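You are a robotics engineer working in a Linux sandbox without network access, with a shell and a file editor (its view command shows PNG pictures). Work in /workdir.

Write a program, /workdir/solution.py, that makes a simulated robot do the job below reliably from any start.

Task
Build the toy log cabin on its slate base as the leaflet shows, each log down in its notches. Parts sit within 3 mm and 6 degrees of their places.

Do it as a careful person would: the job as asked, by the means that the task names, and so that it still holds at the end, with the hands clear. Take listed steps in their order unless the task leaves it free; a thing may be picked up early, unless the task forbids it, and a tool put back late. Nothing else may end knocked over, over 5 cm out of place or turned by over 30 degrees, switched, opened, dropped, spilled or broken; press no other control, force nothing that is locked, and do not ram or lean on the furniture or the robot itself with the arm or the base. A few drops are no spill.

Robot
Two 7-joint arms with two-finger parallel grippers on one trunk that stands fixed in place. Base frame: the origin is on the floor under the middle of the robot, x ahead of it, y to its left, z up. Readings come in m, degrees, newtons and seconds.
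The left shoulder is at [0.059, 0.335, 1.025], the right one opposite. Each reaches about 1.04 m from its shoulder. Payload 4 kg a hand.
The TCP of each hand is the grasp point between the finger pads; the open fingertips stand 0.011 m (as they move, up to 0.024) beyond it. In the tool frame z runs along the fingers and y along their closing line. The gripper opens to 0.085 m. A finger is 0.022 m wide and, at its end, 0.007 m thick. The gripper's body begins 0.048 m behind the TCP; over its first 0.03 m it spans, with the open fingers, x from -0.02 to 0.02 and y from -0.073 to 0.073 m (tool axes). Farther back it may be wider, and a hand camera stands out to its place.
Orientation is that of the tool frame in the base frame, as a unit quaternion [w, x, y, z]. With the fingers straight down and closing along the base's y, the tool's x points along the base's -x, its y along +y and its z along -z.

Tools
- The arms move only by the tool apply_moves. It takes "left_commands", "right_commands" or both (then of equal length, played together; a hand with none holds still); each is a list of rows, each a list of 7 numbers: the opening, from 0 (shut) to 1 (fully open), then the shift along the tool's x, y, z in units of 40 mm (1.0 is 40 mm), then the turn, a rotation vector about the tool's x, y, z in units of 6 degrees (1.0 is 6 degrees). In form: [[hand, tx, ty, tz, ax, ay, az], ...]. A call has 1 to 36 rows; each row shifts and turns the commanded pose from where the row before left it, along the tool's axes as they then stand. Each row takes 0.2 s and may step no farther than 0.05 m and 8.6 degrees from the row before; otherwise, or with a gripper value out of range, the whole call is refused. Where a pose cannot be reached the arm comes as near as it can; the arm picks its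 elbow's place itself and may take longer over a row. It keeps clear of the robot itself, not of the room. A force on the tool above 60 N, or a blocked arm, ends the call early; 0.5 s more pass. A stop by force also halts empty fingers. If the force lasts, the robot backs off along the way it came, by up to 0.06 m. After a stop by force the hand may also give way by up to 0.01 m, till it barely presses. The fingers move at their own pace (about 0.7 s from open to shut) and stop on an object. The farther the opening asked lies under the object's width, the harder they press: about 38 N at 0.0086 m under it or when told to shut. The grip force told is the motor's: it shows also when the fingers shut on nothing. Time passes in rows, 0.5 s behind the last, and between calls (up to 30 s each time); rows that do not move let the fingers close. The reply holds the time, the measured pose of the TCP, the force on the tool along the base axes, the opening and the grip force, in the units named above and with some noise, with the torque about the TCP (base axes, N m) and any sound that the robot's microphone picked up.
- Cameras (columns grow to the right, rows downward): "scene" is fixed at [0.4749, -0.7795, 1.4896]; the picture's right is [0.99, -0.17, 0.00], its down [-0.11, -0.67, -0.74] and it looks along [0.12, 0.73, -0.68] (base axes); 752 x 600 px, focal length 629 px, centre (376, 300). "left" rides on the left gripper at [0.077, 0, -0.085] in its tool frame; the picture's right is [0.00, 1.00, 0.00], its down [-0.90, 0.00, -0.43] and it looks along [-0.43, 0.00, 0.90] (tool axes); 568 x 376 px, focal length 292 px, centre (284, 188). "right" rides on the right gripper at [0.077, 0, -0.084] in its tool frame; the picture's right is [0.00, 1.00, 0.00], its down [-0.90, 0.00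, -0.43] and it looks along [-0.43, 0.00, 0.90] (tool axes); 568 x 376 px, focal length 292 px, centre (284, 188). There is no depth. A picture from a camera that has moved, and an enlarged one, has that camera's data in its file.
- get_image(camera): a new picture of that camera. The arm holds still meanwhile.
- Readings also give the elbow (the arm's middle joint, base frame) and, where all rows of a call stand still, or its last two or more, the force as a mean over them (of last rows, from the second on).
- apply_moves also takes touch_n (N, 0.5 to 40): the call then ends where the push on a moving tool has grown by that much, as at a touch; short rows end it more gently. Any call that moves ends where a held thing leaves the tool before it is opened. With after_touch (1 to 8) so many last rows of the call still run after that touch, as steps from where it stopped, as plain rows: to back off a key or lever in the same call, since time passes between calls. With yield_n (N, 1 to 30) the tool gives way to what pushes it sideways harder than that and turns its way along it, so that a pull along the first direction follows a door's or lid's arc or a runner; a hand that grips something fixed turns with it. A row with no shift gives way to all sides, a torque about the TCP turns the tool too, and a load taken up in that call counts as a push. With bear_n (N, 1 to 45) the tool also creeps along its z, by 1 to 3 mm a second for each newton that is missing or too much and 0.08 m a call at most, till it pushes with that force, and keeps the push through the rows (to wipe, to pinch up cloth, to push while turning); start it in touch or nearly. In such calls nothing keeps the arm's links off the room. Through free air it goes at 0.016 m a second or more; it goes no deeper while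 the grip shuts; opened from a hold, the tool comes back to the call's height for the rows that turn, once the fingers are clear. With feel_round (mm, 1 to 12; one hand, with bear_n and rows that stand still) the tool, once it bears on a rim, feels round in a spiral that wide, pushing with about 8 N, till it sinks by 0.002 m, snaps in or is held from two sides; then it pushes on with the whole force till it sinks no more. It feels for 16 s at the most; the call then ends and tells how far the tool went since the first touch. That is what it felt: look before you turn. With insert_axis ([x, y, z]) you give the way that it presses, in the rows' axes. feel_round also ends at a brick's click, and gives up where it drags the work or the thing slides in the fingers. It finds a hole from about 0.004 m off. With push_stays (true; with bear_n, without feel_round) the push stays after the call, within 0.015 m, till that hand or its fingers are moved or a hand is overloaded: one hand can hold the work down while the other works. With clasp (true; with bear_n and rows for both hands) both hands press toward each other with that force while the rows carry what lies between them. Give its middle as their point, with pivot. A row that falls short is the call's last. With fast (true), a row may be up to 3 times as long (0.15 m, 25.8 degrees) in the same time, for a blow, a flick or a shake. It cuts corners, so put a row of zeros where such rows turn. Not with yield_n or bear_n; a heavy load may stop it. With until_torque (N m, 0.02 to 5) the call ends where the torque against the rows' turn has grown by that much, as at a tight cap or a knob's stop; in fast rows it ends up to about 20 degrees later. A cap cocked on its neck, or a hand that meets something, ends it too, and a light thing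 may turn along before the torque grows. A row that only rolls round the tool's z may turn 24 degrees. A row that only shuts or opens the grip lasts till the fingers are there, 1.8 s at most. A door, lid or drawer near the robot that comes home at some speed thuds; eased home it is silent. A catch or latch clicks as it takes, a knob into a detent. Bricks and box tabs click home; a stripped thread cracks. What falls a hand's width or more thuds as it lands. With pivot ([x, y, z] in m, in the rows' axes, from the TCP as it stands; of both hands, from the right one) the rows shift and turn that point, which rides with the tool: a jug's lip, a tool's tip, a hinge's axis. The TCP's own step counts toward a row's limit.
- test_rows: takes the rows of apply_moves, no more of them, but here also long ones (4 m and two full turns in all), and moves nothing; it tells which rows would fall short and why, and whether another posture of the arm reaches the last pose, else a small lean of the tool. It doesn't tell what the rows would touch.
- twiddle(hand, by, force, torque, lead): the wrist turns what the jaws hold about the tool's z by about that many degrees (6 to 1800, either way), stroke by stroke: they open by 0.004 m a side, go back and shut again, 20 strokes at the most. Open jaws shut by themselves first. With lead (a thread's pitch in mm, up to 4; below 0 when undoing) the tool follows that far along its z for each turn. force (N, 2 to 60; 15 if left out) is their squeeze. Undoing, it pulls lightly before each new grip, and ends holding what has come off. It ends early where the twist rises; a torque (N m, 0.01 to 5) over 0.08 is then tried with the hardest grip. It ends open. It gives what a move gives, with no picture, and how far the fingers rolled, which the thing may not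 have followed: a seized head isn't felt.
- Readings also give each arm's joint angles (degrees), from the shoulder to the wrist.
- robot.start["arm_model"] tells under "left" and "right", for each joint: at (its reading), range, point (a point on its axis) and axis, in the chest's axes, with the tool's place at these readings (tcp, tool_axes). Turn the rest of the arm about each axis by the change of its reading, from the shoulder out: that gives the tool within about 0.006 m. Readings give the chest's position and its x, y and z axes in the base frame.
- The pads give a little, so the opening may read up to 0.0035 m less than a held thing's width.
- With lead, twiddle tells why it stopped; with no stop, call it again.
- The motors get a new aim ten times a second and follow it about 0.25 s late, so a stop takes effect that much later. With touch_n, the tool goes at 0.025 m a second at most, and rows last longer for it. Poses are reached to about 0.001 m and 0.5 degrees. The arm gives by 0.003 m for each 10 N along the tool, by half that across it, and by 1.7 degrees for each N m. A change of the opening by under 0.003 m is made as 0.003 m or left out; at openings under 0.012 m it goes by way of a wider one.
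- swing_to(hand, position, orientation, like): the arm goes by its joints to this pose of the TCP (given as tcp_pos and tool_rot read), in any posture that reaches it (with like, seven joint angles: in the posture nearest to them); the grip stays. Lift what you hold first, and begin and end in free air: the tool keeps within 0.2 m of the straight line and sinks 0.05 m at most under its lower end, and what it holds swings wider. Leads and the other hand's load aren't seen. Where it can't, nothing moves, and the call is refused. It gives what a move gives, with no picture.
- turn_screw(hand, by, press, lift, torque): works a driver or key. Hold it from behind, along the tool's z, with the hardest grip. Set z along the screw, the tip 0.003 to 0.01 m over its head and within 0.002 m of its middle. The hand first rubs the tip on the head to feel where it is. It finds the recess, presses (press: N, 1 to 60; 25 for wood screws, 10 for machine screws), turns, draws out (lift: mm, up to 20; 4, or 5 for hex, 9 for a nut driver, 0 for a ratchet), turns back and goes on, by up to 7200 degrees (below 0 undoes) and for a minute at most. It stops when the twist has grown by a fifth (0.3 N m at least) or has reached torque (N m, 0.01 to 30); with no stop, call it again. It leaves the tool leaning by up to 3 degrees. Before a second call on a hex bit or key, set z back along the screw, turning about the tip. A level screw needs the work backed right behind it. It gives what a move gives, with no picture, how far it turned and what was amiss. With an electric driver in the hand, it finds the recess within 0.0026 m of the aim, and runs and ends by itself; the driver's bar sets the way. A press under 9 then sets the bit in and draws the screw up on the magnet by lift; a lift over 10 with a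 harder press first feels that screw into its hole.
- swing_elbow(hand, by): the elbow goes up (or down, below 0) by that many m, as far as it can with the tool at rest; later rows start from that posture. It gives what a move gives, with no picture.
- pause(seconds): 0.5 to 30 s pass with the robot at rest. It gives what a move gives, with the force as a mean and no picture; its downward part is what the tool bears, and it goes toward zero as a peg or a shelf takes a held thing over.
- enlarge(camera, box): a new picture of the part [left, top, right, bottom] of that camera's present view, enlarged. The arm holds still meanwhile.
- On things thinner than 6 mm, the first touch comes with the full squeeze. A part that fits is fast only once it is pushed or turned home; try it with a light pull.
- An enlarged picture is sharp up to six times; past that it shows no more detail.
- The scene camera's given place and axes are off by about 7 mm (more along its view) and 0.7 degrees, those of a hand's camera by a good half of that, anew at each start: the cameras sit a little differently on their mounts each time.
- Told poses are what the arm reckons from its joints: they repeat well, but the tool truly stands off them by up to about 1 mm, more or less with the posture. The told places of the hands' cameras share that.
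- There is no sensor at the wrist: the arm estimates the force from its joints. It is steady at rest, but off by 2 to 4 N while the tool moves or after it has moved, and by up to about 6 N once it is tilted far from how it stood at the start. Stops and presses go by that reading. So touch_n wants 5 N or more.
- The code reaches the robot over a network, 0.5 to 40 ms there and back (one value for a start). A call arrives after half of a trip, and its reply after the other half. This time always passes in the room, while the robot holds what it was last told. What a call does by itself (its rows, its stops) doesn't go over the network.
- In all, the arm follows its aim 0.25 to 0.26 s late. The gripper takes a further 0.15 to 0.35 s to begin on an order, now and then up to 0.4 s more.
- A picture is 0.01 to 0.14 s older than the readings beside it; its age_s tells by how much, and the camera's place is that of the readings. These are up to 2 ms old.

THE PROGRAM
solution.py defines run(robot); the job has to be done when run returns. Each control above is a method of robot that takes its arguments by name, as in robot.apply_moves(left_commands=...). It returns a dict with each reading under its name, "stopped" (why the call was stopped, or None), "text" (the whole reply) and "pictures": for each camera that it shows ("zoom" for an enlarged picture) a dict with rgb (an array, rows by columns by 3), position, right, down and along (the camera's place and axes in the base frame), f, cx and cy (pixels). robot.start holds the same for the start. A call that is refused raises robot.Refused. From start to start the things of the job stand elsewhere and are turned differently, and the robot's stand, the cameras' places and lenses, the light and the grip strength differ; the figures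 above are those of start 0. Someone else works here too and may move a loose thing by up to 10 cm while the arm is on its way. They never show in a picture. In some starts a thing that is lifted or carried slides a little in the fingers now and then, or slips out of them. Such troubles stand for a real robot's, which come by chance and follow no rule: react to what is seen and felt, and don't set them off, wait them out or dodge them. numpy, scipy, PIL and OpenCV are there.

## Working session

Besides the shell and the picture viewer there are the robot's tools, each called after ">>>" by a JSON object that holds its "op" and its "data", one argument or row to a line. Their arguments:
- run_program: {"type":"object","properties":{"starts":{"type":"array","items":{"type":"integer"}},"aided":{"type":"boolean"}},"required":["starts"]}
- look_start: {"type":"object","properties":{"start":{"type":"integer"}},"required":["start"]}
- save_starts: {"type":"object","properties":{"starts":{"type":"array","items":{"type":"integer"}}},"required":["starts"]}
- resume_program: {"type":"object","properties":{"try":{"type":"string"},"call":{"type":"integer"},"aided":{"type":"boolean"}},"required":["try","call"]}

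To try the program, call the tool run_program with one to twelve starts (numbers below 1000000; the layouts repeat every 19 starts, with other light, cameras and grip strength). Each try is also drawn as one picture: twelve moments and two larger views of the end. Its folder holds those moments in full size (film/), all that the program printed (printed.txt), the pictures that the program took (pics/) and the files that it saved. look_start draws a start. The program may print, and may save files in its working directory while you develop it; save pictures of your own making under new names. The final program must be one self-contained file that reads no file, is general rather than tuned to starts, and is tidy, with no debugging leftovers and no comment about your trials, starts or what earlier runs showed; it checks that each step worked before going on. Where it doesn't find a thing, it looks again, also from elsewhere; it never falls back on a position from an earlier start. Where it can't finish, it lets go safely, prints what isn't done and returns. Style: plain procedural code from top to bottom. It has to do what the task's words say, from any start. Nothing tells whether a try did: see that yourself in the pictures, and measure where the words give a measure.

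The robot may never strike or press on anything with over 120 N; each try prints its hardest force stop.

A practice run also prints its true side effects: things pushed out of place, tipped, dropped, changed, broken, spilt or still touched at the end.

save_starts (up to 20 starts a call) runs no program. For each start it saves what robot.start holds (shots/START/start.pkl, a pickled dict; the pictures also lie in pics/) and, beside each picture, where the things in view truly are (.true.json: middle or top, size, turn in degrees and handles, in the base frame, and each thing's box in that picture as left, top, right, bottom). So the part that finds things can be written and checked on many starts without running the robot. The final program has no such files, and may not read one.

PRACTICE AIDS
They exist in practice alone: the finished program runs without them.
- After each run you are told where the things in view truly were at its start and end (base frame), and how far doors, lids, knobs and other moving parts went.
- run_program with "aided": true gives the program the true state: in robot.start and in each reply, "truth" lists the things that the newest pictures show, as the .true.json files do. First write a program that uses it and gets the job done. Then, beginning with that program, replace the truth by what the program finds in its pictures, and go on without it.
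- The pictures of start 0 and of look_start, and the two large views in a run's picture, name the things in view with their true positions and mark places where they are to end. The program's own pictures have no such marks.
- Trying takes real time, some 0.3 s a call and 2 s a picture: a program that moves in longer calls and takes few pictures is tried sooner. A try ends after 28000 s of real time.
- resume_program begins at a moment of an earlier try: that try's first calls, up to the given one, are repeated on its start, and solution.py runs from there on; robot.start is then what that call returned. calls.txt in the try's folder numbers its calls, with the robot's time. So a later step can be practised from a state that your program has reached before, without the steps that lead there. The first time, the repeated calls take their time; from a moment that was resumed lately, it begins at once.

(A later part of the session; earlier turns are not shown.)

```bash
cd /workdir; cat src/e_survey.py src/f_plan.py
```

```text
# ---------------------------------------------------------------- keeping track of the parts

KIT = {'long log': 4, 'short log': 4, 'stub log': 4, 'roof': 2, 'gable': 2, 'chimney': 1}
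ALLOWED_SHIFT, ALLOWED_TURN = 3 * MM, 6.0


def missing(job):
    have = [body['kind'] for body in standing(job) + [hand['load'] for hand in job['hands'] if hand['load']]]
    return {kind: count - have.count(kind) for kind, count in KIT.items() if count > have.count(kind)}


def astray(job, part):
    """Whether a loose part lies otherwise than flat on the table."""
    T, kind = where_is(part), part['kind']
    level = max((T @ turn)[2, 2] for turn in likenesses(kind)) > np.cos(np.radians(5))
    return not level or T[2, 3] > job['floor'] + resting(kind)[2, 3] + 3 * MM


def loose_leeway(job, part, size):
    return spread(size, size, size, 4, 2, size) if astray(job, part) else spread(size, size, 0.7, 0, 0, size)


def build_in(job, slot, part):
    """Counts the part as built in. From now on its pose is kept in the base's frame."""
    base = job['cabin'][0]
    seat = inv(where_is(base)) @ where_is(part)
    places = [slot['T'] @ turn for turn in likenesses(part['kind'])]
    part['place'] = min(places, key=lambda place: np.linalg.norm(offset(place, seat)[3:]))
    part['chain'], slot['part'] = [base['chain'][0], link(seat)], part
    job['cabin'], job['loose'] = job['cabin'] + [part], without(job['loose'], part)


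def take_out(job, slot):
    """Counts the slot's part as a loose one again."""
    part, slot['part'] = slot['part'], None
    part['chain'] = [link(where_is(part))]
    job['cabin'], job['loose'] = without(job['cabin'], part), job['loose'] + [part]


def in_the_way(job, slot, bodies):
    """Whether any of the bodies lies in this place or just over it."""
    points = moved(where_is(job['cabin'][0]) @ slot['T'], SHAPES[slot['kind']]['edges'][:, :3])
    return gap(np.vstack([points + [0, 0, z * MM] for z in (2, 8, 16, 28)]), bodies, 1 * MM) <= 0


def misfit(part):
    """How far a built-in part is from its place, as a share of what is allowed."""
    error = offset(part['place'], part['chain'][1]['T'])
    return max(np.linalg.norm(error[:3]) / ALLOWED_SHIFT, np.degrees(np.linalg.norm(error[3:])) / ALLOWED_TURN)


def in_play(job, leeway=spread(1, 1, 0.4, 0.4, 0.4, 0.8)):
    """The built-in parts as free links, for they can slide and turn a little in their notches."""
    seats = [(part['chain'][1], part['place']) for part in job['cabin'][1:]]
    return [(seat, place @ nudge(offset(place, seat['T']) * [1, 1, 0, 0, 0, 1]), leeway) for seat, place in seats]


def register(job, view, earlier=None):
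    """Finds where the hand truly is, and how the built-in parts lie. Near an earlier view the arm is off in the same way."""
    tool = view['chain'][0]
    if earlier:
        tool['T'] = view['told'] @ inv(earlier['told']) @ earlier['chain'][0]['T']
    anchor = (tool, tool['T'], spread(1.5, 1.5, 1.5, 0.15, 0.15, 0.15) * (0.4 if earlier else 1))
    fit([view], standing(job), standing(job), [anchor], (9, 5))
    fit([view], standing(job), standing(job), [anchor] + in_play(job), (6, 3, 2))


# ---------------------------------------------------------------- surveying the table

VIEW_LEEWAY = spread(0.7, 0.7, 0.7, 0.06, 0.06, 0.06)
MOST_KNOCKS = 2


def take_turn(job, hand):
    """Only one hand is over the table at a time."""
    if job['working'] is not hand:
        travel(job, job['working'], parking(job['working']))
    job['working'] = hand


def hands_in_turn(job):
    return sorted(job['hands'], key=lambda hand: hand is not job['working'])


def look_from(job, hand, goals, most=4):
    """Pictures from those of these poses of the tool that are within reach and clear of everything."""
    views = []
    for goal in goals:
        clear = gap(moved(goal, hand_points(FULL_OPENING)), standing(job), 25 * MM) >= 25 * MM
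        if len(views) < most and clear and strain(hand, goal) < 12 and job['knocks'] < MOST_KNOCKS:
            take_turn(job, hand)
            travel(job, hand, goal)
            hand['opening'] = FULL_OPENING
            views.append(take_view(job, hand))
        elif len(views) < most: note('SKIP view', clear, strain(hand, goal), bearing(hand, goal).round(2))  # note
    return views


def overview(job, hand, shift=0.0):
    """Pictures straight down on the hand's half of the table."""
    spots = [[x + shift, hand['side'] * (y + shift), 1.1] for x, y in ((0.58, 0.12), (0.77, 0.12), (0.77, 0.38), (0.58, 0.38))]
    return look_from(job, hand, [viewpoint(hand, spot, 0.0) for spot in spots])


def views_of_cabin(job):
    """Slanting pictures of the cabin from both ends."""
    height = max(where_is(body)[2, 3] for body in job['cabin'])
    middle, views = (where_is(job['cabin'][0])[:3, 3] + [0, 0, height]) * [1, 1, 0.5], []
    for hand in hands_in_turn(job):
        side = hand['side']
        views += look_from(job, hand, [viewpoint(hand, middle, 0.27, (25, -side * 15), side * 60),
                                       viewpoint(hand, middle, 0.27, (20, -side * 20), -side * 90)])
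    return views


def views_of_spot(job, spot):
    """Closer pictures of one spot, from the robot's side of it."""
    hand, outward = job['hands'][int(spot[1] < 0)], max(0, spot[0] - 0.72) * 150
    ways = itertools.product((0.24, 0.3), (35 + outward, 20 + outward), (-22, 0, 22))
    goals = [viewpoint(hand, spot, distance, lean) for distance, *lean in ways]
    return look_from(job, hand, sorted(goals, key=lambda goal: max(strain(hand, goal), 0.3)), 3)


def adjust(job, views, reaches, mounts=()):
    """Fits all known things and the views to each other, and the cameras' mounts if they are given."""
    base = job['cabin'][0]
    free = [(view['chain'][0], view['told'], VIEW_LEEWAY) for view in views] + list(mounts) + in_play(job)
    free.append((base['chain'][0], where_is(base), spread(4, 4, 4, 0, 0, 1.5)))
    free += [(part['chain'][0], where_is(part), loose_leeway(job, part, 2)) for part in job['loose']]
    fingers = [view['riders'][0] for view in views] if mounts else []
    fit(views, standing(job), standing(job) + fingers, free, reaches)
    job['floor'] = where_is(base)[2, 3] - SLATE * MM


def doubtful(job, views, body, least):
    """Whether the pictures show enough of the body's place, and the body not in it."""
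    share, count = support(showing(views, body, 4), standing(job), body)
    return count > 40 and share < least


def find_base(job, views):
    """Finds the base, which takes along what is built on it."""
    for view in views:
        sort_colours(view)
    floor = job['floor'] or table_height(views)
    found = detect(views, evidence(views, floor), floor, [], 'base', 1, 0.35 if job['cabin'] else 0.55)
    for base in found:
        job['cabin'] = job['cabin'] or [base]
        job['cabin'][0]['chain'][0]['T'] = where_is(base)
    return bool(found)


def find_parts(job, views, mounts=()):
    """Keeps the loose parts that are still where they were, and finds the others that lie flat on the table."""
    adjust(job, views, (8, 4), mounts)
    job['loose'] = [part for part in job['loose'] if not doubtful(job, views, part, telling_share(part['kind']) - 0.03)]
    for _ in range(2):
        for view in views:
            sort_colours(view, standing(job))
        maps = evidence(views, job['floor'])
        for kind, count in missing(job).items():
            job['loose'] += detect(views, maps, job['floor'], standing(job), kind, count, telling_share(kind))
        adjust(job, views, (3,), mounts)
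        if not missing(job):
            break
    for part in job['loose']:
        proves_rolled(showing(views, part, 4), without(standing(job), part), part)
    note('survey', missing(job), round(job['floor'], 4))


def find_leaflet(job, views):
    """The leaflet makes the largest patch behind the base that isn't table, and stands on that patch's near edge."""
    for view in views:
        sort_colours(view, standing(job))
    seen, (x, y) = colours_at(views, job['floor']), where_is(job['cabin'][0])[:2, 3]
    other = (seen != HIDDEN).sum(0) > 3 * (seen == PLAIN).sum(0)
    other &= (GRID_X > x + 0.1) & (np.abs(GRID_Y - y) < 0.4)[:, None]
    labels = label(binary_opening(other, iterations=3))[0]
    rows, columns = np.nonzero(labels == 1 + np.bincount(labels.ravel(), minlength=2)[1:].argmax())
    if len(rows) < 1000:
        return []
    patch = np.c_[GRID_X[columns], GRID_Y[rows], np.full(len(rows), job['floor'])]
    frames = [pose(yaw=yaw) for yaw in range(-30, 31)]
    frames = [T @ pose(x=np.percentile(moved(inv(T), patch)[:, 0], 1)) for T in frames]
    edge = min(frames, key=lambda T: moved(inv(T), patch)[:, 0].mean())
    depth, along, _ = moved(inv(edge), patch).T
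    return [make_body('leaflet', edge @ pose(0, np.percentile(along[depth < 15 * MM], [1, 99]).mean(), job['floor']))]


def find_stray(job, views, kind):
    """Looks for one more part of this kind, which may be half hidden, rolled, tilted or on top of other things."""
    for _ in range(2):
        for view in views:
            sort_colours(view, standing(job), kind)
        best = [make_body(kind, T) for T in stray_poses(views, job['floor'], standing(job), kind, 6)]
        seats = [where_is(job['cabin'][0]) @ slot['T'] for slot in job['slots'] if slot['kind'] == kind and not slot['part']]
        guesses = best + [make_body(kind, T) for T in seats[:1]]
        shares = [tumble_to_fit(showing(views[::-1], body, 4), standing(job), body) for body in guesses]
        shares = [share - overlaps(body, standing(job)) for share, body in zip(shares, guesses)]
        if not guesses:
            break
        body = guesses[np.argmax(shares)]
        closer = views_of_spot(job, moved(where_is(body), body['shape']['points']).mean(0))
        for view in closer:
            register(job, view)
        views += closer
        share = tumble_to_fit(closer, standing(job), body)
        note('STRAY', kind, np.round(shares, 2), '%.2f' % share, fmt(offset(np.eye(4), where_is(body))), views=views, job=job, extra_body=body)
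        if share > telling_share(kind) - 0.05 and not overlaps(body, standing(job)):
            job['loose'].append(body)
            return True
    return False


def find_strays(job, views):
    for kind in missing(job):
        while kind in missing(job) and find_stray(job, views, kind):
            pass


def first_survey(job):
    """Finds the base and the parts, and with them how the cameras sit on the hands."""
    views = []
    for shift in (0.0, 0.04, -0.04):
        for hand in job['hands']:
            views += overview(job, hand, shift)
            calibrate_on_fingers(hand, views[-3:-1])
        if find_base(job, views):
            break
    else:
        return False
    views += views_of_cabin(job)
    find_parts(job, views, [(hand['mount'], hand['told'], MOUNT_LEEWAY) for hand in job['hands']])
    job['free out to'] = max(moved(where_is(job['cabin'][0]), SHAPES['base']['points'])[:, 0])
    job['leaflet'] = find_leaflet(job, views)
    note('leaflet', *[fmt(offset(np.eye(4), where_is(body))) for body in job['leaflet']], fmt(offset(np.eye(4), where_is(job['cabin'][0]))))
    note('mounts', *[fmt(offset(hand['told'], hand['mount']['T'])) for hand in job['hands']])
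    find_strays(job, views)
    if missing(job):
        survey(job)
    return True


def check_cabin(job, views):
    """Takes the topmost parts that are not in their places off the count. Those under them are held by their notches."""
    adjust(job, views, (7, 4, 2))
    filled = [slot for slot in job['slots'] if slot['part']]
    for slot in filled: note('check', slot['name'], fmt(offset(slot['part']['place'], slot['part']['chain'][1]['T'])), '%.2f %d' % support(showing(views, slot['part'], 4), standing(job), slot['part']), quiet=True)  # note
    for slot in [slot for k, slot in enumerate(filled) if not in_the_way(job, slot, [other['part'] for other in filled[k + 1:]])]:
        if doubtful(job, views, slot['part'], 0.5) or misfit(slot['part']) > 0.95:
            note('AMISS', slot['name'], fmt(offset(slot['part']['place'], slot['part']['chain'][1]['T'])), views=views, job=job)
            take_out(job, slot)


def survey(job):
    """Looks the cabin and the whole table over again, and from other places if a part is still missing."""
    for shift in (0.0, 0.035, -0.035):
        views = [view for hand in hands_in_turn(job) for view in overview(job, hand, shift)]
        if doubtful(job, views, job['cabin'][0], 0.5):
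            note('MOVED base')
            find_base(job, views)
        views += views_of_cabin(job)
        check_cabin(job, views)
        find_parts(job, views)
        find_strays(job, views)
        if not missing(job):
            break


# ---------------------------------------------------------------- the leaflet's steps, and how to hold each part

def make_slot(kind, name, x, y, z, yaw=0.0):
    return {'kind': kind, 'name': f'{name} {kind}', 'T': pose(x * MM, y * MM, z * MM, yaw), 'part': None}


def leaflet_steps():
    """The places of all parts in the base's frame, in the leaflet's order."""
    slots, walls = [], (('left', -WALL_X), ('right', WALL_X))
    for course, z in (('lower', LOG_HEIGHT / 2), ('upper', LOG_HEIGHT * 1.5)):
        slots.append(make_slot('long log', f'{course} back', 0, WALL_Y, z))
        slots += [make_slot('stub log', f'{course} {side}', x, -WALL_Y, z) for side, x in walls]
        slots += [make_slot('short log', f'{course} {side}', x, 0, z + LOG_HEIGHT / 2, 90) for side, x in walls]
    eaves = LOG_HEIGHT * 2.5
    slots += [make_slot('long log', name, 0, y, eaves) for name, y in (('top back', WALL_Y), ('top front', -WALL_Y))]
    slots += [make_slot('gable', side, x, 0, eaves, 90) for side, x in walls]
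    slots.append(make_slot('chimney', 'stone', 102.6, 0, 0))
    for side, yaw in (('back', 90), ('front', -90)):
        slots.append(make_slot('roof', side, 0, 0, eaves + RIDGE, yaw))
        slots[-1]['T'] = slots[-1]['T'] @ pose(pitch=SLOPE) @ pose(x=40.5 * MM)
    return slots


CROSSINGS = {'long log': [(-WALL_X, 0), (WALL_X, 0)], 'short log': [(-WALL_Y, 0), (WALL_Y, 0)], 'stub log': [(0, 0)],
             'gable': [(-WALL_Y, 0), (WALL_Y, 0)], 'roof': [(30, -WALL_X), (30, WALL_X)], 'chimney': [(0, 0)]}


def bed(job, slot):
    """Where to set a part down, in the base's frame: the parts under it have some play, and it follows them part of the way."""
    points = moved(slot['T'], np.array([(x, y, 0) for x, y in CROSSINGS[slot['kind']]]) * MM)
    shifts = np.zeros(points.shape)
    for part, (k, point) in itertools.product(job['cabin'][1:], enumerate(points)):
        local = moved(inv(part['place']), point)
        if (np.abs(local) < part['shape']['points'].max(0))[:2].all():
            shifts[k, :2] = (moved(part['chain'][1]['T'], local) - point)[:2]
    span, middle = points[-1] - points[0], points.mean(0)
    yaw = np.degrees(np.cross(span, shifts[-1] - shifts[0])[2] / max(span @ span, 1e-9))
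    share = [0, 1, 0] if slot['kind'] == 'roof' else 0.5
    return pose(*(middle + shifts.mean(0) * share), yaw * np.max(share)) @ pose(*-middle) @ slot['T']


MAKESHIFT = 50


@functools.cache
def grips(kind):
    """Ways to hold a part, the best first: the tool's pose in the part's frame, the width between the pads and a cost.

    The tool may lean along the pads' faces, and on a round log also across them. Makeshift grips only serve to lay a
    part aside: a crowded log is taken between its notch and its end, and an upset roof panel by its edges."""
    def grip(point, yaw, size, lean, deep, roll=0, cost=0.0):
        T = pose(*np.array(point) * MM, yaw) @ pose(roll=roll) @ pose(pitch=-lean) @ DOWN
        return {'T': T @ pose(z=deep * MM - fingertip(size * MM)), 'width': size * MM,
                'cost': cost + ((lean - 15) / 20) ** 2 + (roll / 18) ** 2}

    leans, steep, ways = range(-20, 41, 10), range(-90, 91, 10), []
    if 'log' in kind:
        spots = {'stub log': (-23, 23), 'short log': (0, -20, 20), 'long log': (0, -20, 20, -40, 40)}[kind]
        rolls = (0, -8, 8, -14, 14, -20, 20, -26, 26, -34, 34, -42, 42, -50, 50, -58, 58)
        for x, yaw, lean, deep, roll in itertools.product(spots, (0, 180), leans, (7, 5, 3), rolls):
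            ways.append(grip((x, 0, 0), yaw, 27, lean, deep, roll, (7 - deep) / 4 + abs(x) / 4))
        for yaw, lean, roll in itertools.product((0, 180), leans, (-90, 90)):
            ways.append(grip((spots[0], 0, 0), yaw, LOG_HEIGHT, lean, 6, roll))
        for end, yaw, lean in itertools.product((-1, 1), (90, 270), (0, 10, -10)):
            x = end * (SHAPES[kind]['points'][:, 0].max() / MM - 9)
            ways.append(grip((x, 0, 6.5 + abs(lean) / 9), yaw, 18, lean, 0, cost=MAKESHIFT + abs(lean) / 5))
    if kind == 'stub log':
        ways += [grip((0, 0, 0), yaw, 64, lean, deep, cost=(6 - deep) / 4) for yaw in (90, 270) for lean in steep for deep in (6, 3)]
    if kind == 'gable':
        for x, up, yaw, lean in itertools.product((0, -20, 20, -40, 40, -55, 55, -68, 68), (0, 10), (0, 180), steep):
            ways.append(grip((x, 0, 30 - abs(x) / 3 + up), yaw, 26.4, lean, 4, cost=abs(x) / 4 + up / 3))
        for yaw, lean, roll in itertools.product((0, 180), range(-40, 41, 10), (-90, 90)):
            ways.append(grip((0, 0, RIDGE / 2), yaw, RIDGE, lean, 0, roll, abs(lean) / 4))
    if kind == 'chimney':
        for z, yaw, lean in itertools.product((122, 75), (0, 90, 180, 270), steep):
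            ways.append(grip((9.5, 0, z), yaw, 25.5 if yaw % 180 else 30, lean, 6, cost=(122 - z) / 8))
    if kind == 'roof':
        for yaw, lean, x in itertools.product((0, 180), range(-10, 61, 5), (-14, 0, 14)):
            corners = moved(pose(pitch=-lean) @ DOWN, finger_shape(0.012)['solids'][0]['points'] - [0, 0, fingertip(0.012)])
            ways.append(grip((x, 0, 6.5 - corners[:, 2].min() / MM), yaw, 12, lean, 0, cost=abs(x) / 14))
        for side, (lean, roll) in itertools.product((-1, 1), ((0, 0), (30, 0), (55, 0), (60, 180), (50, 180), (40, 180))):
            ways.append(grip((0, side * 64, 2), -side * 90, 79, lean, 5, roll, MAKESHIFT + (60 - lean) * roll / 360))
    return sorted(ways, key=lambda way: way['cost'])


def lead_in(kind):
    """A part's poses on the way to its place: where it waits to be measured, two in free air and the rest by touch.

    The chimney fits its kerb closely, so it goes in corner first, is drawn against the kerb and is then set upright.
    A roof panel is let go just over the gables and short of their lips, so as not to push them, and slides home."""
    def at(x, y, z):
        return pose(x * MM, y * MM, z * MM)

    if kind == 'chimney':
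        tilt = at(22.3, -25, 0) @ pose(pitch=3, roll=6) @ at(-22.3, 25, 0)
        return [at(18, 0, 24), at(-1.3, 2.5, 16) @ tilt, at(-1.3, 2.5, 10) @ tilt, at(-1.3, 2.5, 2.8) @ tilt,
                at(-0.4, -2.4, 2.8) @ tilt, at(-0.4, -2.4, 2.8), at(-0.4, -1.5, -2)]
    if kind == 'roof':
        return [at(-8, 0, 26), at(-1.8, 0, 15), at(-1.8, 0, 9), at(-1.8, 0, 0.8)]
    return [at(0, 0, 28), at(0, 0, 15), at(0, 0, 10), at(0, 0, -2)]


BACK_OFF = pose(z=-55 * MM)


def room(job, T, size, play, others):
    """How much room the hand has on its way to this pose and while it shuts."""
    wide, shut = hand_points(size + 2 * play), hand_points(size)
    cloud = np.vstack([moved(T, shut)] + [moved(T @ pose(z=-back * MM), wide) for back in (0, 12, 30, 55)])
    above = 2 * (cloud[:, 2].min() - job['floor'])
    return min(gap(cloud, others, 6 * MM), above) if above > 0 else above


def effort(hand, T):
    """How awkward it is for this arm to work at this pose of the tool and just over it."""
    total = strain(hand, T)
    return total + 0.3 * strain(hand, shifted(T, [0, 0, 45 * MM])) if total < np.inf else total


def way_length(hand, A, B):
    """A cost for how far a part is carried and turned."""
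    return 3 * np.linalg.norm(B[:3, 3] - A[:3, 3]) + abs(bearing(hand, B)[5] - bearing(hand, A)[5]) / 120


def choose(job, parts, slot=None):
    """The best part, hand and grip for this place, or for just picking one up if there is no place. None if none will do."""
    best = {'cost': np.inf}
    for kind in {part['kind'] for part in parts}:
        flips = [turn for turn in likenesses(kind) if turn[0, 0] > 0]
        turns = [turn for turn in likenesses(kind) if turn[2, 2] > 0] if slot else [None]
        for way, part, hand, flip, turn in itertools.product(grips(kind), parts, job['hands'], flips, turns):
            if way['cost'] >= min(best['cost'], MAKESHIFT if slot else np.inf):
                break
            pick = where_is(part) @ flip @ way['T']
            place = where_is(job['cabin'][0]) @ slot['T'] @ turn @ way['T'] if slot else pick
            cost = way['cost'] + effort(hand, pick)
            cost += effort(hand, place) + way_length(hand, pick, place) if cost < best['cost'] else 0
            if cost >= best['cost']:
                continue
            others = without(standing(job), part)
            there = room(job, place, way['width'], 3 * MM, others)
            for play in (6 * MM, 4 * MM, 2.5 * MM) if there > 1 * MM else ():
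                here = room(job, pick, way['width'], play, others)
                total = cost + sum(max(0, 1 - space / (5 * MM)) ** 2 * 4 for space in (here, there, play))
                if here > 1 * MM and total < best['cost']:
                    best = {'cost': total, 'part': part, 'hand': hand, 'grip': way['T'], 'width': way['width'], 'play': play,
                            'flip': flip, 'turn': turn, 'slot': slot}
                    best['note'] = (np.round([here * 1e3, there * 1e3, play * 1e3], 1), bearing(hand, pick).round(2), bearing(hand, place).round(2))  # note
    return best if 'part' in best else None


def perches(job, part):
    """A gable that lies on its side is held with a finger under its foot. Let go tilted across the top logs, it rights itself."""
    walls = all(slot['part'] for slot in job['slots'] if 'log' in slot['kind'])
    tilt = pose(0, 12 * MM, 3 * LOG_HEIGHT * MM, roll=30) @ pose(0, 13.2 * MM, -6 * MM)
    lying = part['kind'] == 'gable' and abs(where_is(part)[2, 1]) > 0.7
    return [{'kind': 'perch', 'T': pose(yaw=yaw) @ tilt} for yaw in (-90, 90) if walls and lying]


def next_move(job, slot):
    """Parts that lie astray come first, from the top down. What can't go straight into this place is to be laid aside."""
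    strays = [part for part in job['loose'] if astray(job, part)]
    for part in sorted(strays, key=lambda part: -where_is(part)[2, 3]):
        due = part['kind'] == slot['kind'] and not in_the_way(job, slot, without(job['loose'], part))
        for aim in [slot] * due + perches(job, part) + [None]:
            plan = choose(job, [part], aim)
            if plan:
                return plan
    if in_the_way(job, slot, job['loose']):
        return None
    parts = [part for part in job['loose'] if part['kind'] == slot['kind']]
    return choose(job, parts, slot) or choose(job, parts)
```

```bash
cd /workdir; cat src/g_build.py; cat dev/z_dev.py; cat dev/x_joints.py
```

```text
# ---------------------------------------------------------------- picking up and setting down

def back_off(job, hand):
    """Draws the hand straight back, slowly till the fingers are clear."""
    start = hand['aim']
    reach_for(job, hand, between(hand, start, start @ pose(z=-16 * MM), 4 * MM) + [start @ BACK_OFF], 13 * MM)


def pick(job, plan):
    """Looks at the part from close by, takes it and tells whether it is in the hand."""
    hand, part = plan['hand'], plan['part']
    take_turn(job, hand)
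    hand['opening'], hand['size'] = min(plan['width'] + 2 * plan['play'], FULL_OPENING), plan['width']
    expected, others = where_is(part), without(standing(job), part)
    if not travel(job, hand, expected @ plan['flip'] @ plan['grip'] @ BACK_OFF):
        return False
    view = take_view(job, hand)
    register(job, view)
    share = slide_to_fit([view], others, part, (8, 4, 2), loose_leeway(job, part, 4))
    note('pre', '%.2f' % share, 'tool', fmt(offset(view['told'], view['chain'][0]['T'])), 'part', fmt(offset(expected, where_is(part))), view=view, job=job)
    if proves_rolled([view], others, part):
        return False
    if share < telling_share(part['kind']) - 0.05:
        job['loose'] = without(job['loose'], part)
        return False
    goal = arm_error(view) @ where_is(part) @ plan['flip'] @ plan['grip']
    reach_for(job, hand, [goal @ pose(z=-40 * MM)], within=1.2 * MM)
    if feel_for(job, hand, goal, 7) < 2 * MM:
        hand['grip'] = link(inv(reading(job, hand)) @ goal @ inv(plan['grip']))
        hand['grip']['T'][1, 3] = inv(plan['grip'])[1, 3]
        set_fingers(job, hand, 0.0)
        note('grip', width(job, hand), job['reply'][hand['name'] + '_contact_force'], fmt(offset(goal, reading(job, hand))))
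        if holding(job, hand):
            hand['load'], job['loose'] = part, without(job['loose'], part)
            return True
        set_fingers(job, hand, max(plan['width'], width(job, hand)) + 2 * plan['play'])
    note('blocked', fmt(offset(goal, reading(job, hand))))
    back_off(job, hand)
    return False


def measure_load(job, hand, earlier=None):
    """Measures the held part and the cabin in one picture. Returns the view if both are made out."""
    if not holding(job, hand):
        return None
    view = take_view(job, hand)
    load = view['riders'][1]
    register(job, view, earlier)
    before, slide, results = hand['grip']['T'], link(np.eye(4)), []
    pads = pose(z=fingertip(hand['size']) - 8 * MM)
    grip = link(inv(pads) @ before)
    load['chain'] = [view['chain'][0], link(pads), slide, grip]
    roll = 3 if 'log' in hand['load']['kind'] and hand['size'] < 0.03 else 0
    for x, z, pitch in sorted(itertools.product((0, -7, 7), (0, 7), (0, -9, 9, -18, 18)), key=np.linalg.norm):
        slide['T'], grip['T'] = pose(x=x * MM, z=z * MM, pitch=pitch), inv(pads) @ before
        free = [(slide, slide['T'], spread(3, 0.7, 3, 0.5, 3, 0.7)), (grip, grip['T'], spread(0, 0, 0, roll, 0, 0))]
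        fit([view], standing(job), [load], free, (9, 5, 2))
        results.append((support([view], standing(job), load)[0], pads @ slide['T'] @ grip['T']))
        if results[-1][0] > 0.75:
            break
    share, hand['grip']['T'] = max(results, key=lambda result: result[0])
    load['chain'] = [view['chain'][0], hand['grip']]
    cabin_share = support([view], standing(job), *job['cabin'])[0]
    note('load', len(results), '%.2f %.2f' % (share, cabin_share), 'tool', fmt(offset(view['told'], view['chain'][0]['T'])), 'grip', fmt(offset(before, hand['grip']['T'])), view=view, job=job)
    return view if share > 0.67 and cabin_share > 0.55 else None


def unload(job, hand):
    """Takes the push off a part that has been set down."""
    give = (reading(job, hand) - hand['aim'])[:3, 3]
    follow(job, hand, [shifted(hand['aim'], give * [0.7, 0.7, 1] + [0, 0, 0.3 * MM])], still=1)


def let_go(job, hand, part):
    """Opens the fingers as wide as there is room for, and draws back."""
    others = without(standing(job), part)
    plays = [play for play in (6 * MM, 4.5 * MM) if room(job, hand['aim'], hand['size'], play, others) > 2 * MM]
    set_fingers(job, hand, hand['size'] + 2 * max(plays, default=3.5 * MM))
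    hand['load'] = None
    back_off(job, hand)


def resting_spots(job, hand):
    """Poses of the tool that put the held part on the table: upright if the hand can do that, else turned part of the way.

    A gable or chimney that has to stay on its side is turned so that the next grip can set it up.
    A roof panel that is held by its edges is stood on its far end, leaning so that it comes down with the ribs on top."""
    kind, grip = hand['load']['kind'], hand['grip']['T']
    now = hand['aim'] @ grip
    upright = max(likenesses(kind), key=lambda turn: (now @ turn)[2, 2] + turn[0, 0] / 10)
    roll = np.degrees(np.arctan2(*(now @ upright)[2, 1:3]))
    tilts = [pose(roll=roll * share) for share in np.arange(0, 1.01, 0.1)] if 'log' in kind else [np.eye(4), now @ upright]
    if kind == 'roof':
        tilts = [pose(roll=side * angle) for angle in range(0, 81, 5) for side in (-1, 1)]
    top_toward = {'gable': (0, -hand['side']), 'chimney': (-1, 0), 'roof': (-1, 0)}.get(kind, (0, 0))
    for tilt in tilts:
        rest = resting(kind, tilt) @ upright @ inv(grip)
        if moved(rest, hand_points(hand['size'] + 7 * MM))[:, 2].min() > 0:
            places = itertools.product(np.arange(0.6, 0.8, 0.03), hand['side'] * np.arange(0.0, 0.5, 0.03), range(0, 360, 30))
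            spots = [pose(x, y, job['floor'], yaw) @ rest for x, y, yaw in places]
            costs = np.array([2 * effort(hand, spot) + way_length(hand, spot, hand['aim']) for spot in spots])
            costs -= [2 * (spot @ grip)[:2, 2] @ top_toward for spot in spots]
            yield from [spots[k] for k in np.argsort(costs)[:(costs < 30).sum()]]


def lay_aside(job, hand, wanted=()):
    """Sets the held part down in a wanted pose, else on a free spot of the table, else where it was taken."""
    part, grip = hand['load'], hand['grip']['T']
    cloud = np.vstack([moved(grip, part['shape']['edges'][::3, :3]), hand_points(hand['size'] + 20 * MM)])
    free = (spot for spot in resting_spots(job, hand) if gap(moved(spot, cloud), standing(job), 20 * MM) >= 20 * MM)
    spot = next(itertools.chain([T @ inv(grip) for T in wanted], free), where_is(part) @ inv(grip))
    travel(job, hand, shifted(spot, [0, 0, 25 * MM]))
    if holding(job, hand):
        goal = shifted(hand['aim'], [0, 0, spot[2, 3] - hand['aim'][2, 3] - 8 * MM])
        if feel_for(job, hand, goal, 5) > 10 * MM:
            feel_for(job, hand, goal, 10)
        unload(job, hand)
        part['chain'] = [link(reading(job, hand) @ grip)]
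        job['loose'].append(part)
        note('ASIDE', part['kind'], fmt(offset(np.eye(4), where_is(part))))
        let_go(job, hand, part)


def lies_off(job, hand, goal, turn):
    """Where the held part is now, seen from where it is to be."""
    return (inv(goal) @ reading(job, hand) @ hand['grip']['T'] @ turn)[:3, 3]


def slide_to(job, hand, goal, turn, x=0.0, y=0.0, down=0.0):
    """Shifts the held part sideways to this spot in the goal's frame, and presses it further. Tells how high it stands."""
    at = lies_off(job, hand, goal, turn)
    follow(job, hand, [shifted(hand['aim'], goal[:3, :3] @ [x - at[0], y - at[1], -down])], 0.7 * MM, still=1)
    return lies_off(job, hand, goal, turn)[2]


def work_in(job, hand, goal, turn):
    """Lowers the part by touch. If it lands on a rim, it is slid to and fro under a light push till it drops in."""
    kind = hand['load']['kind']
    path = [goal @ step @ turn @ inv(hand['grip']['T']) for step in lead_in(kind)]
    if not reach_for(job, hand, path[1:3], 10 * MM, 0.6 * MM):
        return False
    note('ready', np.round(lies_off(job, hand, goal, turn) * 1e3, 1), job['reply'][hand['name'] + '_joint angles'])
    trim = (hand['aim'] - path[2])[:3, 3]
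    for step in path[3:]:
        feel_for(job, hand, shifted(step, trim), 5 if step is path[3] or step is path[-1] else 10)
        note('touch', np.round(lies_off(job, hand, goal, turn) * 1e3, 1), job['reply'][hand['name'] + '_contact_force'])
    x, y, high = lies_off(job, hand, goal, turn)
    if kind == 'roof':
        return holding(job, hand) and high < 2.2 * MM
    if 1.2 * MM < high < 9 * MM and (kind != 'chimney' or high < 3.5 * MM):
        high = slide_to(job, hand, goal, turn, x, y, 3 * MM)
    sweep, rim = np.array([0.0, -1.0, -2.0, -0.8, 0.4, 1.3, 2.2]) * MM, high
    for x, y in [] if kind == 'chimney' else [(0, y) for y in sweep] + [(x, 0) for x in sweep]:
        if not max(3.5 * MM, rim - 1 * MM) < high < 9 * MM or not holding(job, hand):
            break
        high = slide_to(job, hand, goal, turn, x, y)
        note('slide', np.round(lies_off(job, hand, goal, turn) * 1e3, 1), job['reply'][hand['name'] + '_contact_force'])
    for _ in range(4):
        if high < 1.2 * MM or high > max(3.5 * MM, rim - 1 * MM) or not holding(job, hand):
            break
        high = slide_to(job, hand, goal, turn, *lies_off(job, hand, goal, turn)[:2], 3 * MM)
        note('press', np.round(lies_off(job, hand, goal, turn) * 1e3, 1), job['reply'][hand['name'] + '_contact_force'])
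    return holding(job, hand) and high < 1.8 * MM


def set_down(job, hand, slot, turn):
    """Lowers the held part into its place. Returns the view that it went by if it went all the way down, else None."""
    base, view = where_is(job['cabin'][0]), None
    waiting = base @ slot['T'] @ lead_in(slot['kind'])[0] @ turn
    if slot['kind'] == 'roof':
        # The panel hides the cabin from the camera, so that is first looked at from farther back.
        outlook = waiting @ inv(hand['grip']['T'])
        outlook = shifted(outlook, -80 * MM * outlook[:3, 0] * [1, 1, 0] + [0, 0, 45 * MM])
        view = measure_load(job, hand) if travel(job, hand, outlook) else None
        if view is None:
            return None
    if not travel(job, hand, waiting @ inv(hand['grip']['T'])):
        return None
    for variation in (pose(), pose(x=-0.8 * MM, yaw=0.5), pose(x=0.8 * MM, yaw=-0.5)):
        view = measure_load(job, hand, view)
        if view is None:
            return None
        hover = waiting @ inv(hand['grip']['T'])
        if room(job, base @ slot['T'] @ turn @ inv(hand['grip']['T']), hand['size'], 3 * MM, standing(job)) < -2 * MM:
            note('NO ROOM')
            return None
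        if work_in(job, hand, arm_error(view) @ base @ bed(job, slot) @ variation, turn):
            return view
        note('AGAIN')
        reach_for(job, hand, [shifted(hand['aim'], [0, 0, 16 * MM]), hover], 10 * MM)
    return None


def centre(job, hand, part, view):
    """Looks at the part in its seat while the fingers still hold it, and shifts it toward its place. Returns the last view."""
    seat, axes, before = part['chain'][1], where_is(job['cabin'][0])[:3, :3], np.inf
    for shifts_left in (3, 2, 1, 0):
        earlier, view = view, take_view(job, hand)
        register(job, view, earlier)
        error = (seat['T'] - part['place'])[:3, 3] * [1, 1, 0]
        size = np.linalg.norm(error)
        note('seated' if shifts_left == 3 else 'centre', '%.2f' % support([view], standing(job), part)[0], fmt(offset(part['place'], seat['T'])), job['reply'][hand['name'] + '_contact_force'], view=view, job=job)
        if not shifts_left or not 0.8 * MM < size < before + 0.2 * MM or support([view], standing(job), part)[0] < 0.6:
            break
        follow(job, hand, [shifted(hand['aim'], -axes @ error * min(1, 1.2 * MM / size))], 0.6 * MM, still=1)
        seat['T'], before = shifted(seat['T'], -error / 4), size
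    return view


def confirm(job, hand, slot, earlier, limit):
    """Looks at the part that was just let go. It stays built in if it lies well in its place and the others do too."""
    part, view = slot['part'], take_view(job, hand)
    register(job, view, earlier)
    share = support([view], standing(job), part)[0]
    note('seat', slot['name'], fmt(offset(slot['T'], part['chain'][1]['T'] @ inv(part['place']) @ slot['T'])), 'worst %.2f' % max(map(misfit, job['cabin'][1:])))
    note('confirm', '%.2f' % share, view=view, job=job)
    if share < 0.65 or misfit(part) > limit:
        note('AMISS', slot['name'])
        take_out(job, slot)
        return False
    return not any(doubtful(job, [view], other, 0.4) for other in job['cabin'])


def carry_out(job, plan, limit):
    """Takes a part to its place, or aside. Tells whether it is built in and all went as planned."""
    hand, slot = plan['hand'], plan['slot']
    if not pick(job, plan):
        return False
    perch = [where_is(job['cabin'][0]) @ slot['T'] @ plan['turn']] if slot and slot['kind'] == 'perch' else []
    view = slot and not perch and set_down(job, hand, slot, plan['turn'])
    if view:
        part = plan['part']
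        if part['kind'] != 'roof':
            unload(job, hand)
        part['chain'], hand['load'] = [link(inv(arm_error(view)) @ reading(job, hand) @ hand['grip']['T'])], None
        build_in(job, slot, part)
        note('held', fmt(offset(part['place'], part['chain'][1]['T'])), job['reply'][hand['name'] + '_contact_force'])
        if part['kind'] != 'roof':
            view = centre(job, hand, part, view)
        let_go(job, hand, part)
        return confirm(job, hand, slot, view, limit)
    if holding(job, hand):
        lay_aside(job, hand, perch)
    note('LOST' if hand['load'] else 'aside', width(job, hand))
    job['fallen'], hand['load'] = bool(hand['load']), None
    return False


# ---------------------------------------------------------------- the whole job

def build(job):
    """Fills the places in order. Whenever a step fails, everything is looked over again."""
    setbacks = 0
    for _ in range(45):
        slot = next((slot for slot in job['slots'] if not slot['part']), None)
        if slot is None:
            check_cabin(job, views_of_cabin(job))
            if all(slot['part'] for slot in job['slots']):
                return
            continue
        note('STATE', slot['name'], job=job)
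        plan = next_move(job, slot)
        note('PLAN', slot['name'], *([plan['hand']['name'], '%.1f' % plan['cost'], *plan['note'], '' if plan['slot'] else 'ASIDE'] if plan else []), job=job)
        if plan and carry_out(job, plan, 0.8 if setbacks < 2 else 0.95):
            setbacks = 0
            continue
        setbacks += 1 if plan else 3
        if setbacks > 7 or job['knocks'] >= MOST_KNOCKS:
            return
        survey(job)
        if job['fallen'] and missing(job):
            print('A part has fallen and cannot be found. It may lie on the cabin, where the hand would sweep it along.')
            return
        job['fallen'] = False


def finish(job):
    hand = job['working']
    if hand['load'] and holding(job, hand):
        lay_aside(job, hand)
    travel(job, hand, parking(hand))


def run(robot):
    job = {'robot': robot, 'reply': robot.start, 'slots': leaflet_steps(), 'cabin': [], 'loose': [], 'leaflet': [],
           'floor': 0.0, 'free out to': 9.0, 'knocks': 0, 'fallen': False}
    job['hands'] = [make_hand(job, name) for name in ('left', 'right')]
    job['working'] = job['hands'][1]
    try:
        if first_survey(job):
            build(job)
    except robot.Refused as refusal:
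        print('The robot refused a move:', refusal)
    finish(job)
    left = [slot['name'] for slot in job['slots'] if not slot['part']]
    print('Not built in: ' + ', '.join(left) if left else 'The cabin is built, and all parts were seen in their places.')


import pickle, time
from PIL import Image
np.set_printoptions(suppress=True, linewidth=200)
NOTES = {'n': 0, 'file': None, 'job': None, 'truth': None, 'calls': 0}
def fmt(v): return '[' + ' '.join('%.1f' % x for x in np.r_[v[:3] * 1000, np.degrees(v[3:])]) + ']'
def pack(view): return {k: (np.round(v).astype(np.uint8) if k == 'rgb' else v) for k, v in view.items() if k not in ('tones', 'colours')}
def sketch(view, bodies, k=1.5):
    im = cv2.resize((255 * (view['rgb'] / 255) ** 0.7).astype(np.uint8), None, fx=k, fy=k, interpolation=cv2.INTER_CUBIC)
    m = scan(outline(view, bodies, bodies + view['riders']), 3)
    for a, o in zip(m['at'], (m['peak'] * (np.abs(m['peak_at']) < 1.2)).max(1, initial=0) > 0.3):
        cv2.circle(im, tuple(int(v) for v in ((a + 0.5) * k - 0.5) * 16), 14, (0, 255, 0) if o else (255, 0, 255), -1, cv2.LINE_AA, 4)
    return im
def note(tag, *values, view=None, views=None, job=None, quiet=False, extra_body=None):
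    NOTES['job'] = job or NOTES['job']
    if NOTES['file'] is None: NOTES['file'] = open('notes.txt', 'w')
    t = NOTES['job']['reply']['t'] if NOTES['job'] else 0
    if tag in ('STATE', 'STRAY') and time.process_time() > 500: raise TimeoutError
    extra = ''
    strip = lambda b: {k: v for k, v in b.items() if k != 'shape'}
    if tag == 'STATE':
        extra = 'call %d' % NOTES['calls']; quiet = True
        pickle.dump({k: v for k, v in job.items() if k not in ('robot', 'reply')}, open('state%04d.pkl' % NOTES['calls'], 'wb'))
    if view is not None or views is not None:
        NOTES['n'] += 1; extra = '#%d' % NOTES['n']
        bodies = standing(job) + ([extra_body] if extra_body else [])
        im = sketch(view, bodies) if views is None else np.vstack([np.hstack([sketch(v, bodies, 1.3) for v in row]) for row in (views[-4:-2], views[-2:])])
        Image.fromarray(im).save('v%03d.jpg' % NOTES['n'], quality=88)
        pickle.dump(dict(view=view and pack(view), views=views and [pack(v) for v in views], floor=job['floor'], cabin=[strip(b) for b in job['cabin']], loose=[strip(b) for b in job['loose']], leaflet=[strip(b) for b in job['leaflet']], truth=NOTES['truth']), open('v%03d.pkl' % NOTES['n'], 'wb'))
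    print('%4.0f' % t, ('~' if quiet else '') + tag, *values, extra, file=NOTES['file'], flush=True)
_run = run
class Spy:
    def __init__(self, robot): self._r = robot
    def __getattr__(self, k):
        v = getattr(self._r, k)
        if k in ('start', 'Refused'): return v
        def call(*a, **kw):
            NOTES['calls'] += 1
            r = v(*a, **kw)
            for h in ('left', 'right'):
                j = r.get(h + '_joint angles')
                if j and h + '_commands' in kw and (abs(j[4]) > 75 or abs(j[6]) > 160): note('wrist', h, j, quiet=True)
            if r.get('truth') and r.get('pictures'): NOTES['truth'] = r['truth']
            if 'sound' in r['text'] or 'hear' in r['text']: note('SOUND', [l for l in r['text'].split('\n') if 'sound' in l or 'hear' in l])
            return r
        return call
def last_look(robot):
    job = NOTES['job']
    if not job or not job['cabin'] or not NOTES['truth']: return
    base = where_is(job['cabin'][0]); pic = robot.get_image(camera='scene')['pictures']['scene']
    truth = list(NOTES['truth'])
    sl = [t for t in truth if t['name'] == 'slate base']
    view = make_view(pic, [link(camera_pose(pic))])
    for slot in job['slots'][-2:]:
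        u, v = pixels(view, moved(inv(camera_pose(pic)), (base @ slot['T'])[:3, 3]))
        robot.enlarge(camera='scene', box=[int(u - 5), int(v - 14), int(u + 5), int(v - 4)])
        truth += NOTES['truth']
    if sl: base = shifted(base, sl[0]['centre'] - moved(base, np.array([0.015, 0, -0.002])))
    out = []
    for slot in job['slots']:
        goal = base @ slot['T']; pts = SHAPES[slot['kind']]['points']; mid = moved(goal, (pts.min(0) + pts.max(0)) / 2)
        c = [t for t in truth if t['name'].startswith(slot['kind']) and np.linalg.norm(t['centre'] - mid) < 0.012]
        p = slot['part']
        note('final', slot['name'], 'seen', p and fmt(offset(slot['T'], p['chain'][1]['T'] @ inv(p['place']) @ slot['T'])), 'true', c and ((np.array(c[0]['centre']) - mid) @ goal[:3, :3] * 1e3).round(1), c and (c[0]['yaw'], c[0]['tilt']), quiet=True)
def run(robot):
    spy = Spy(robot)
    try: _run(spy)
    except TimeoutError: note('AMISS', 'dev abort')
    last_look(spy)
    note('END', 'cpu %.0f' % time.process_time())
_travel = travel
def travel(job, hand, goal):
    r = _travel(job, hand, goal)
    note('J', hand['name'], bearing(hand, goal).round(2), job['reply'][hand['name'] + '_joint angles'])
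    return r
def build(job):
    slot = job['slots'][0]; plan = next_move(job, slot); hand = plan['hand']; take_turn(job, hand)
    travel(job, hand, where_is(plan['part']) @ plan['flip'] @ plan['grip'] @ BACK_OFF)
def last_look(robot): pass
```

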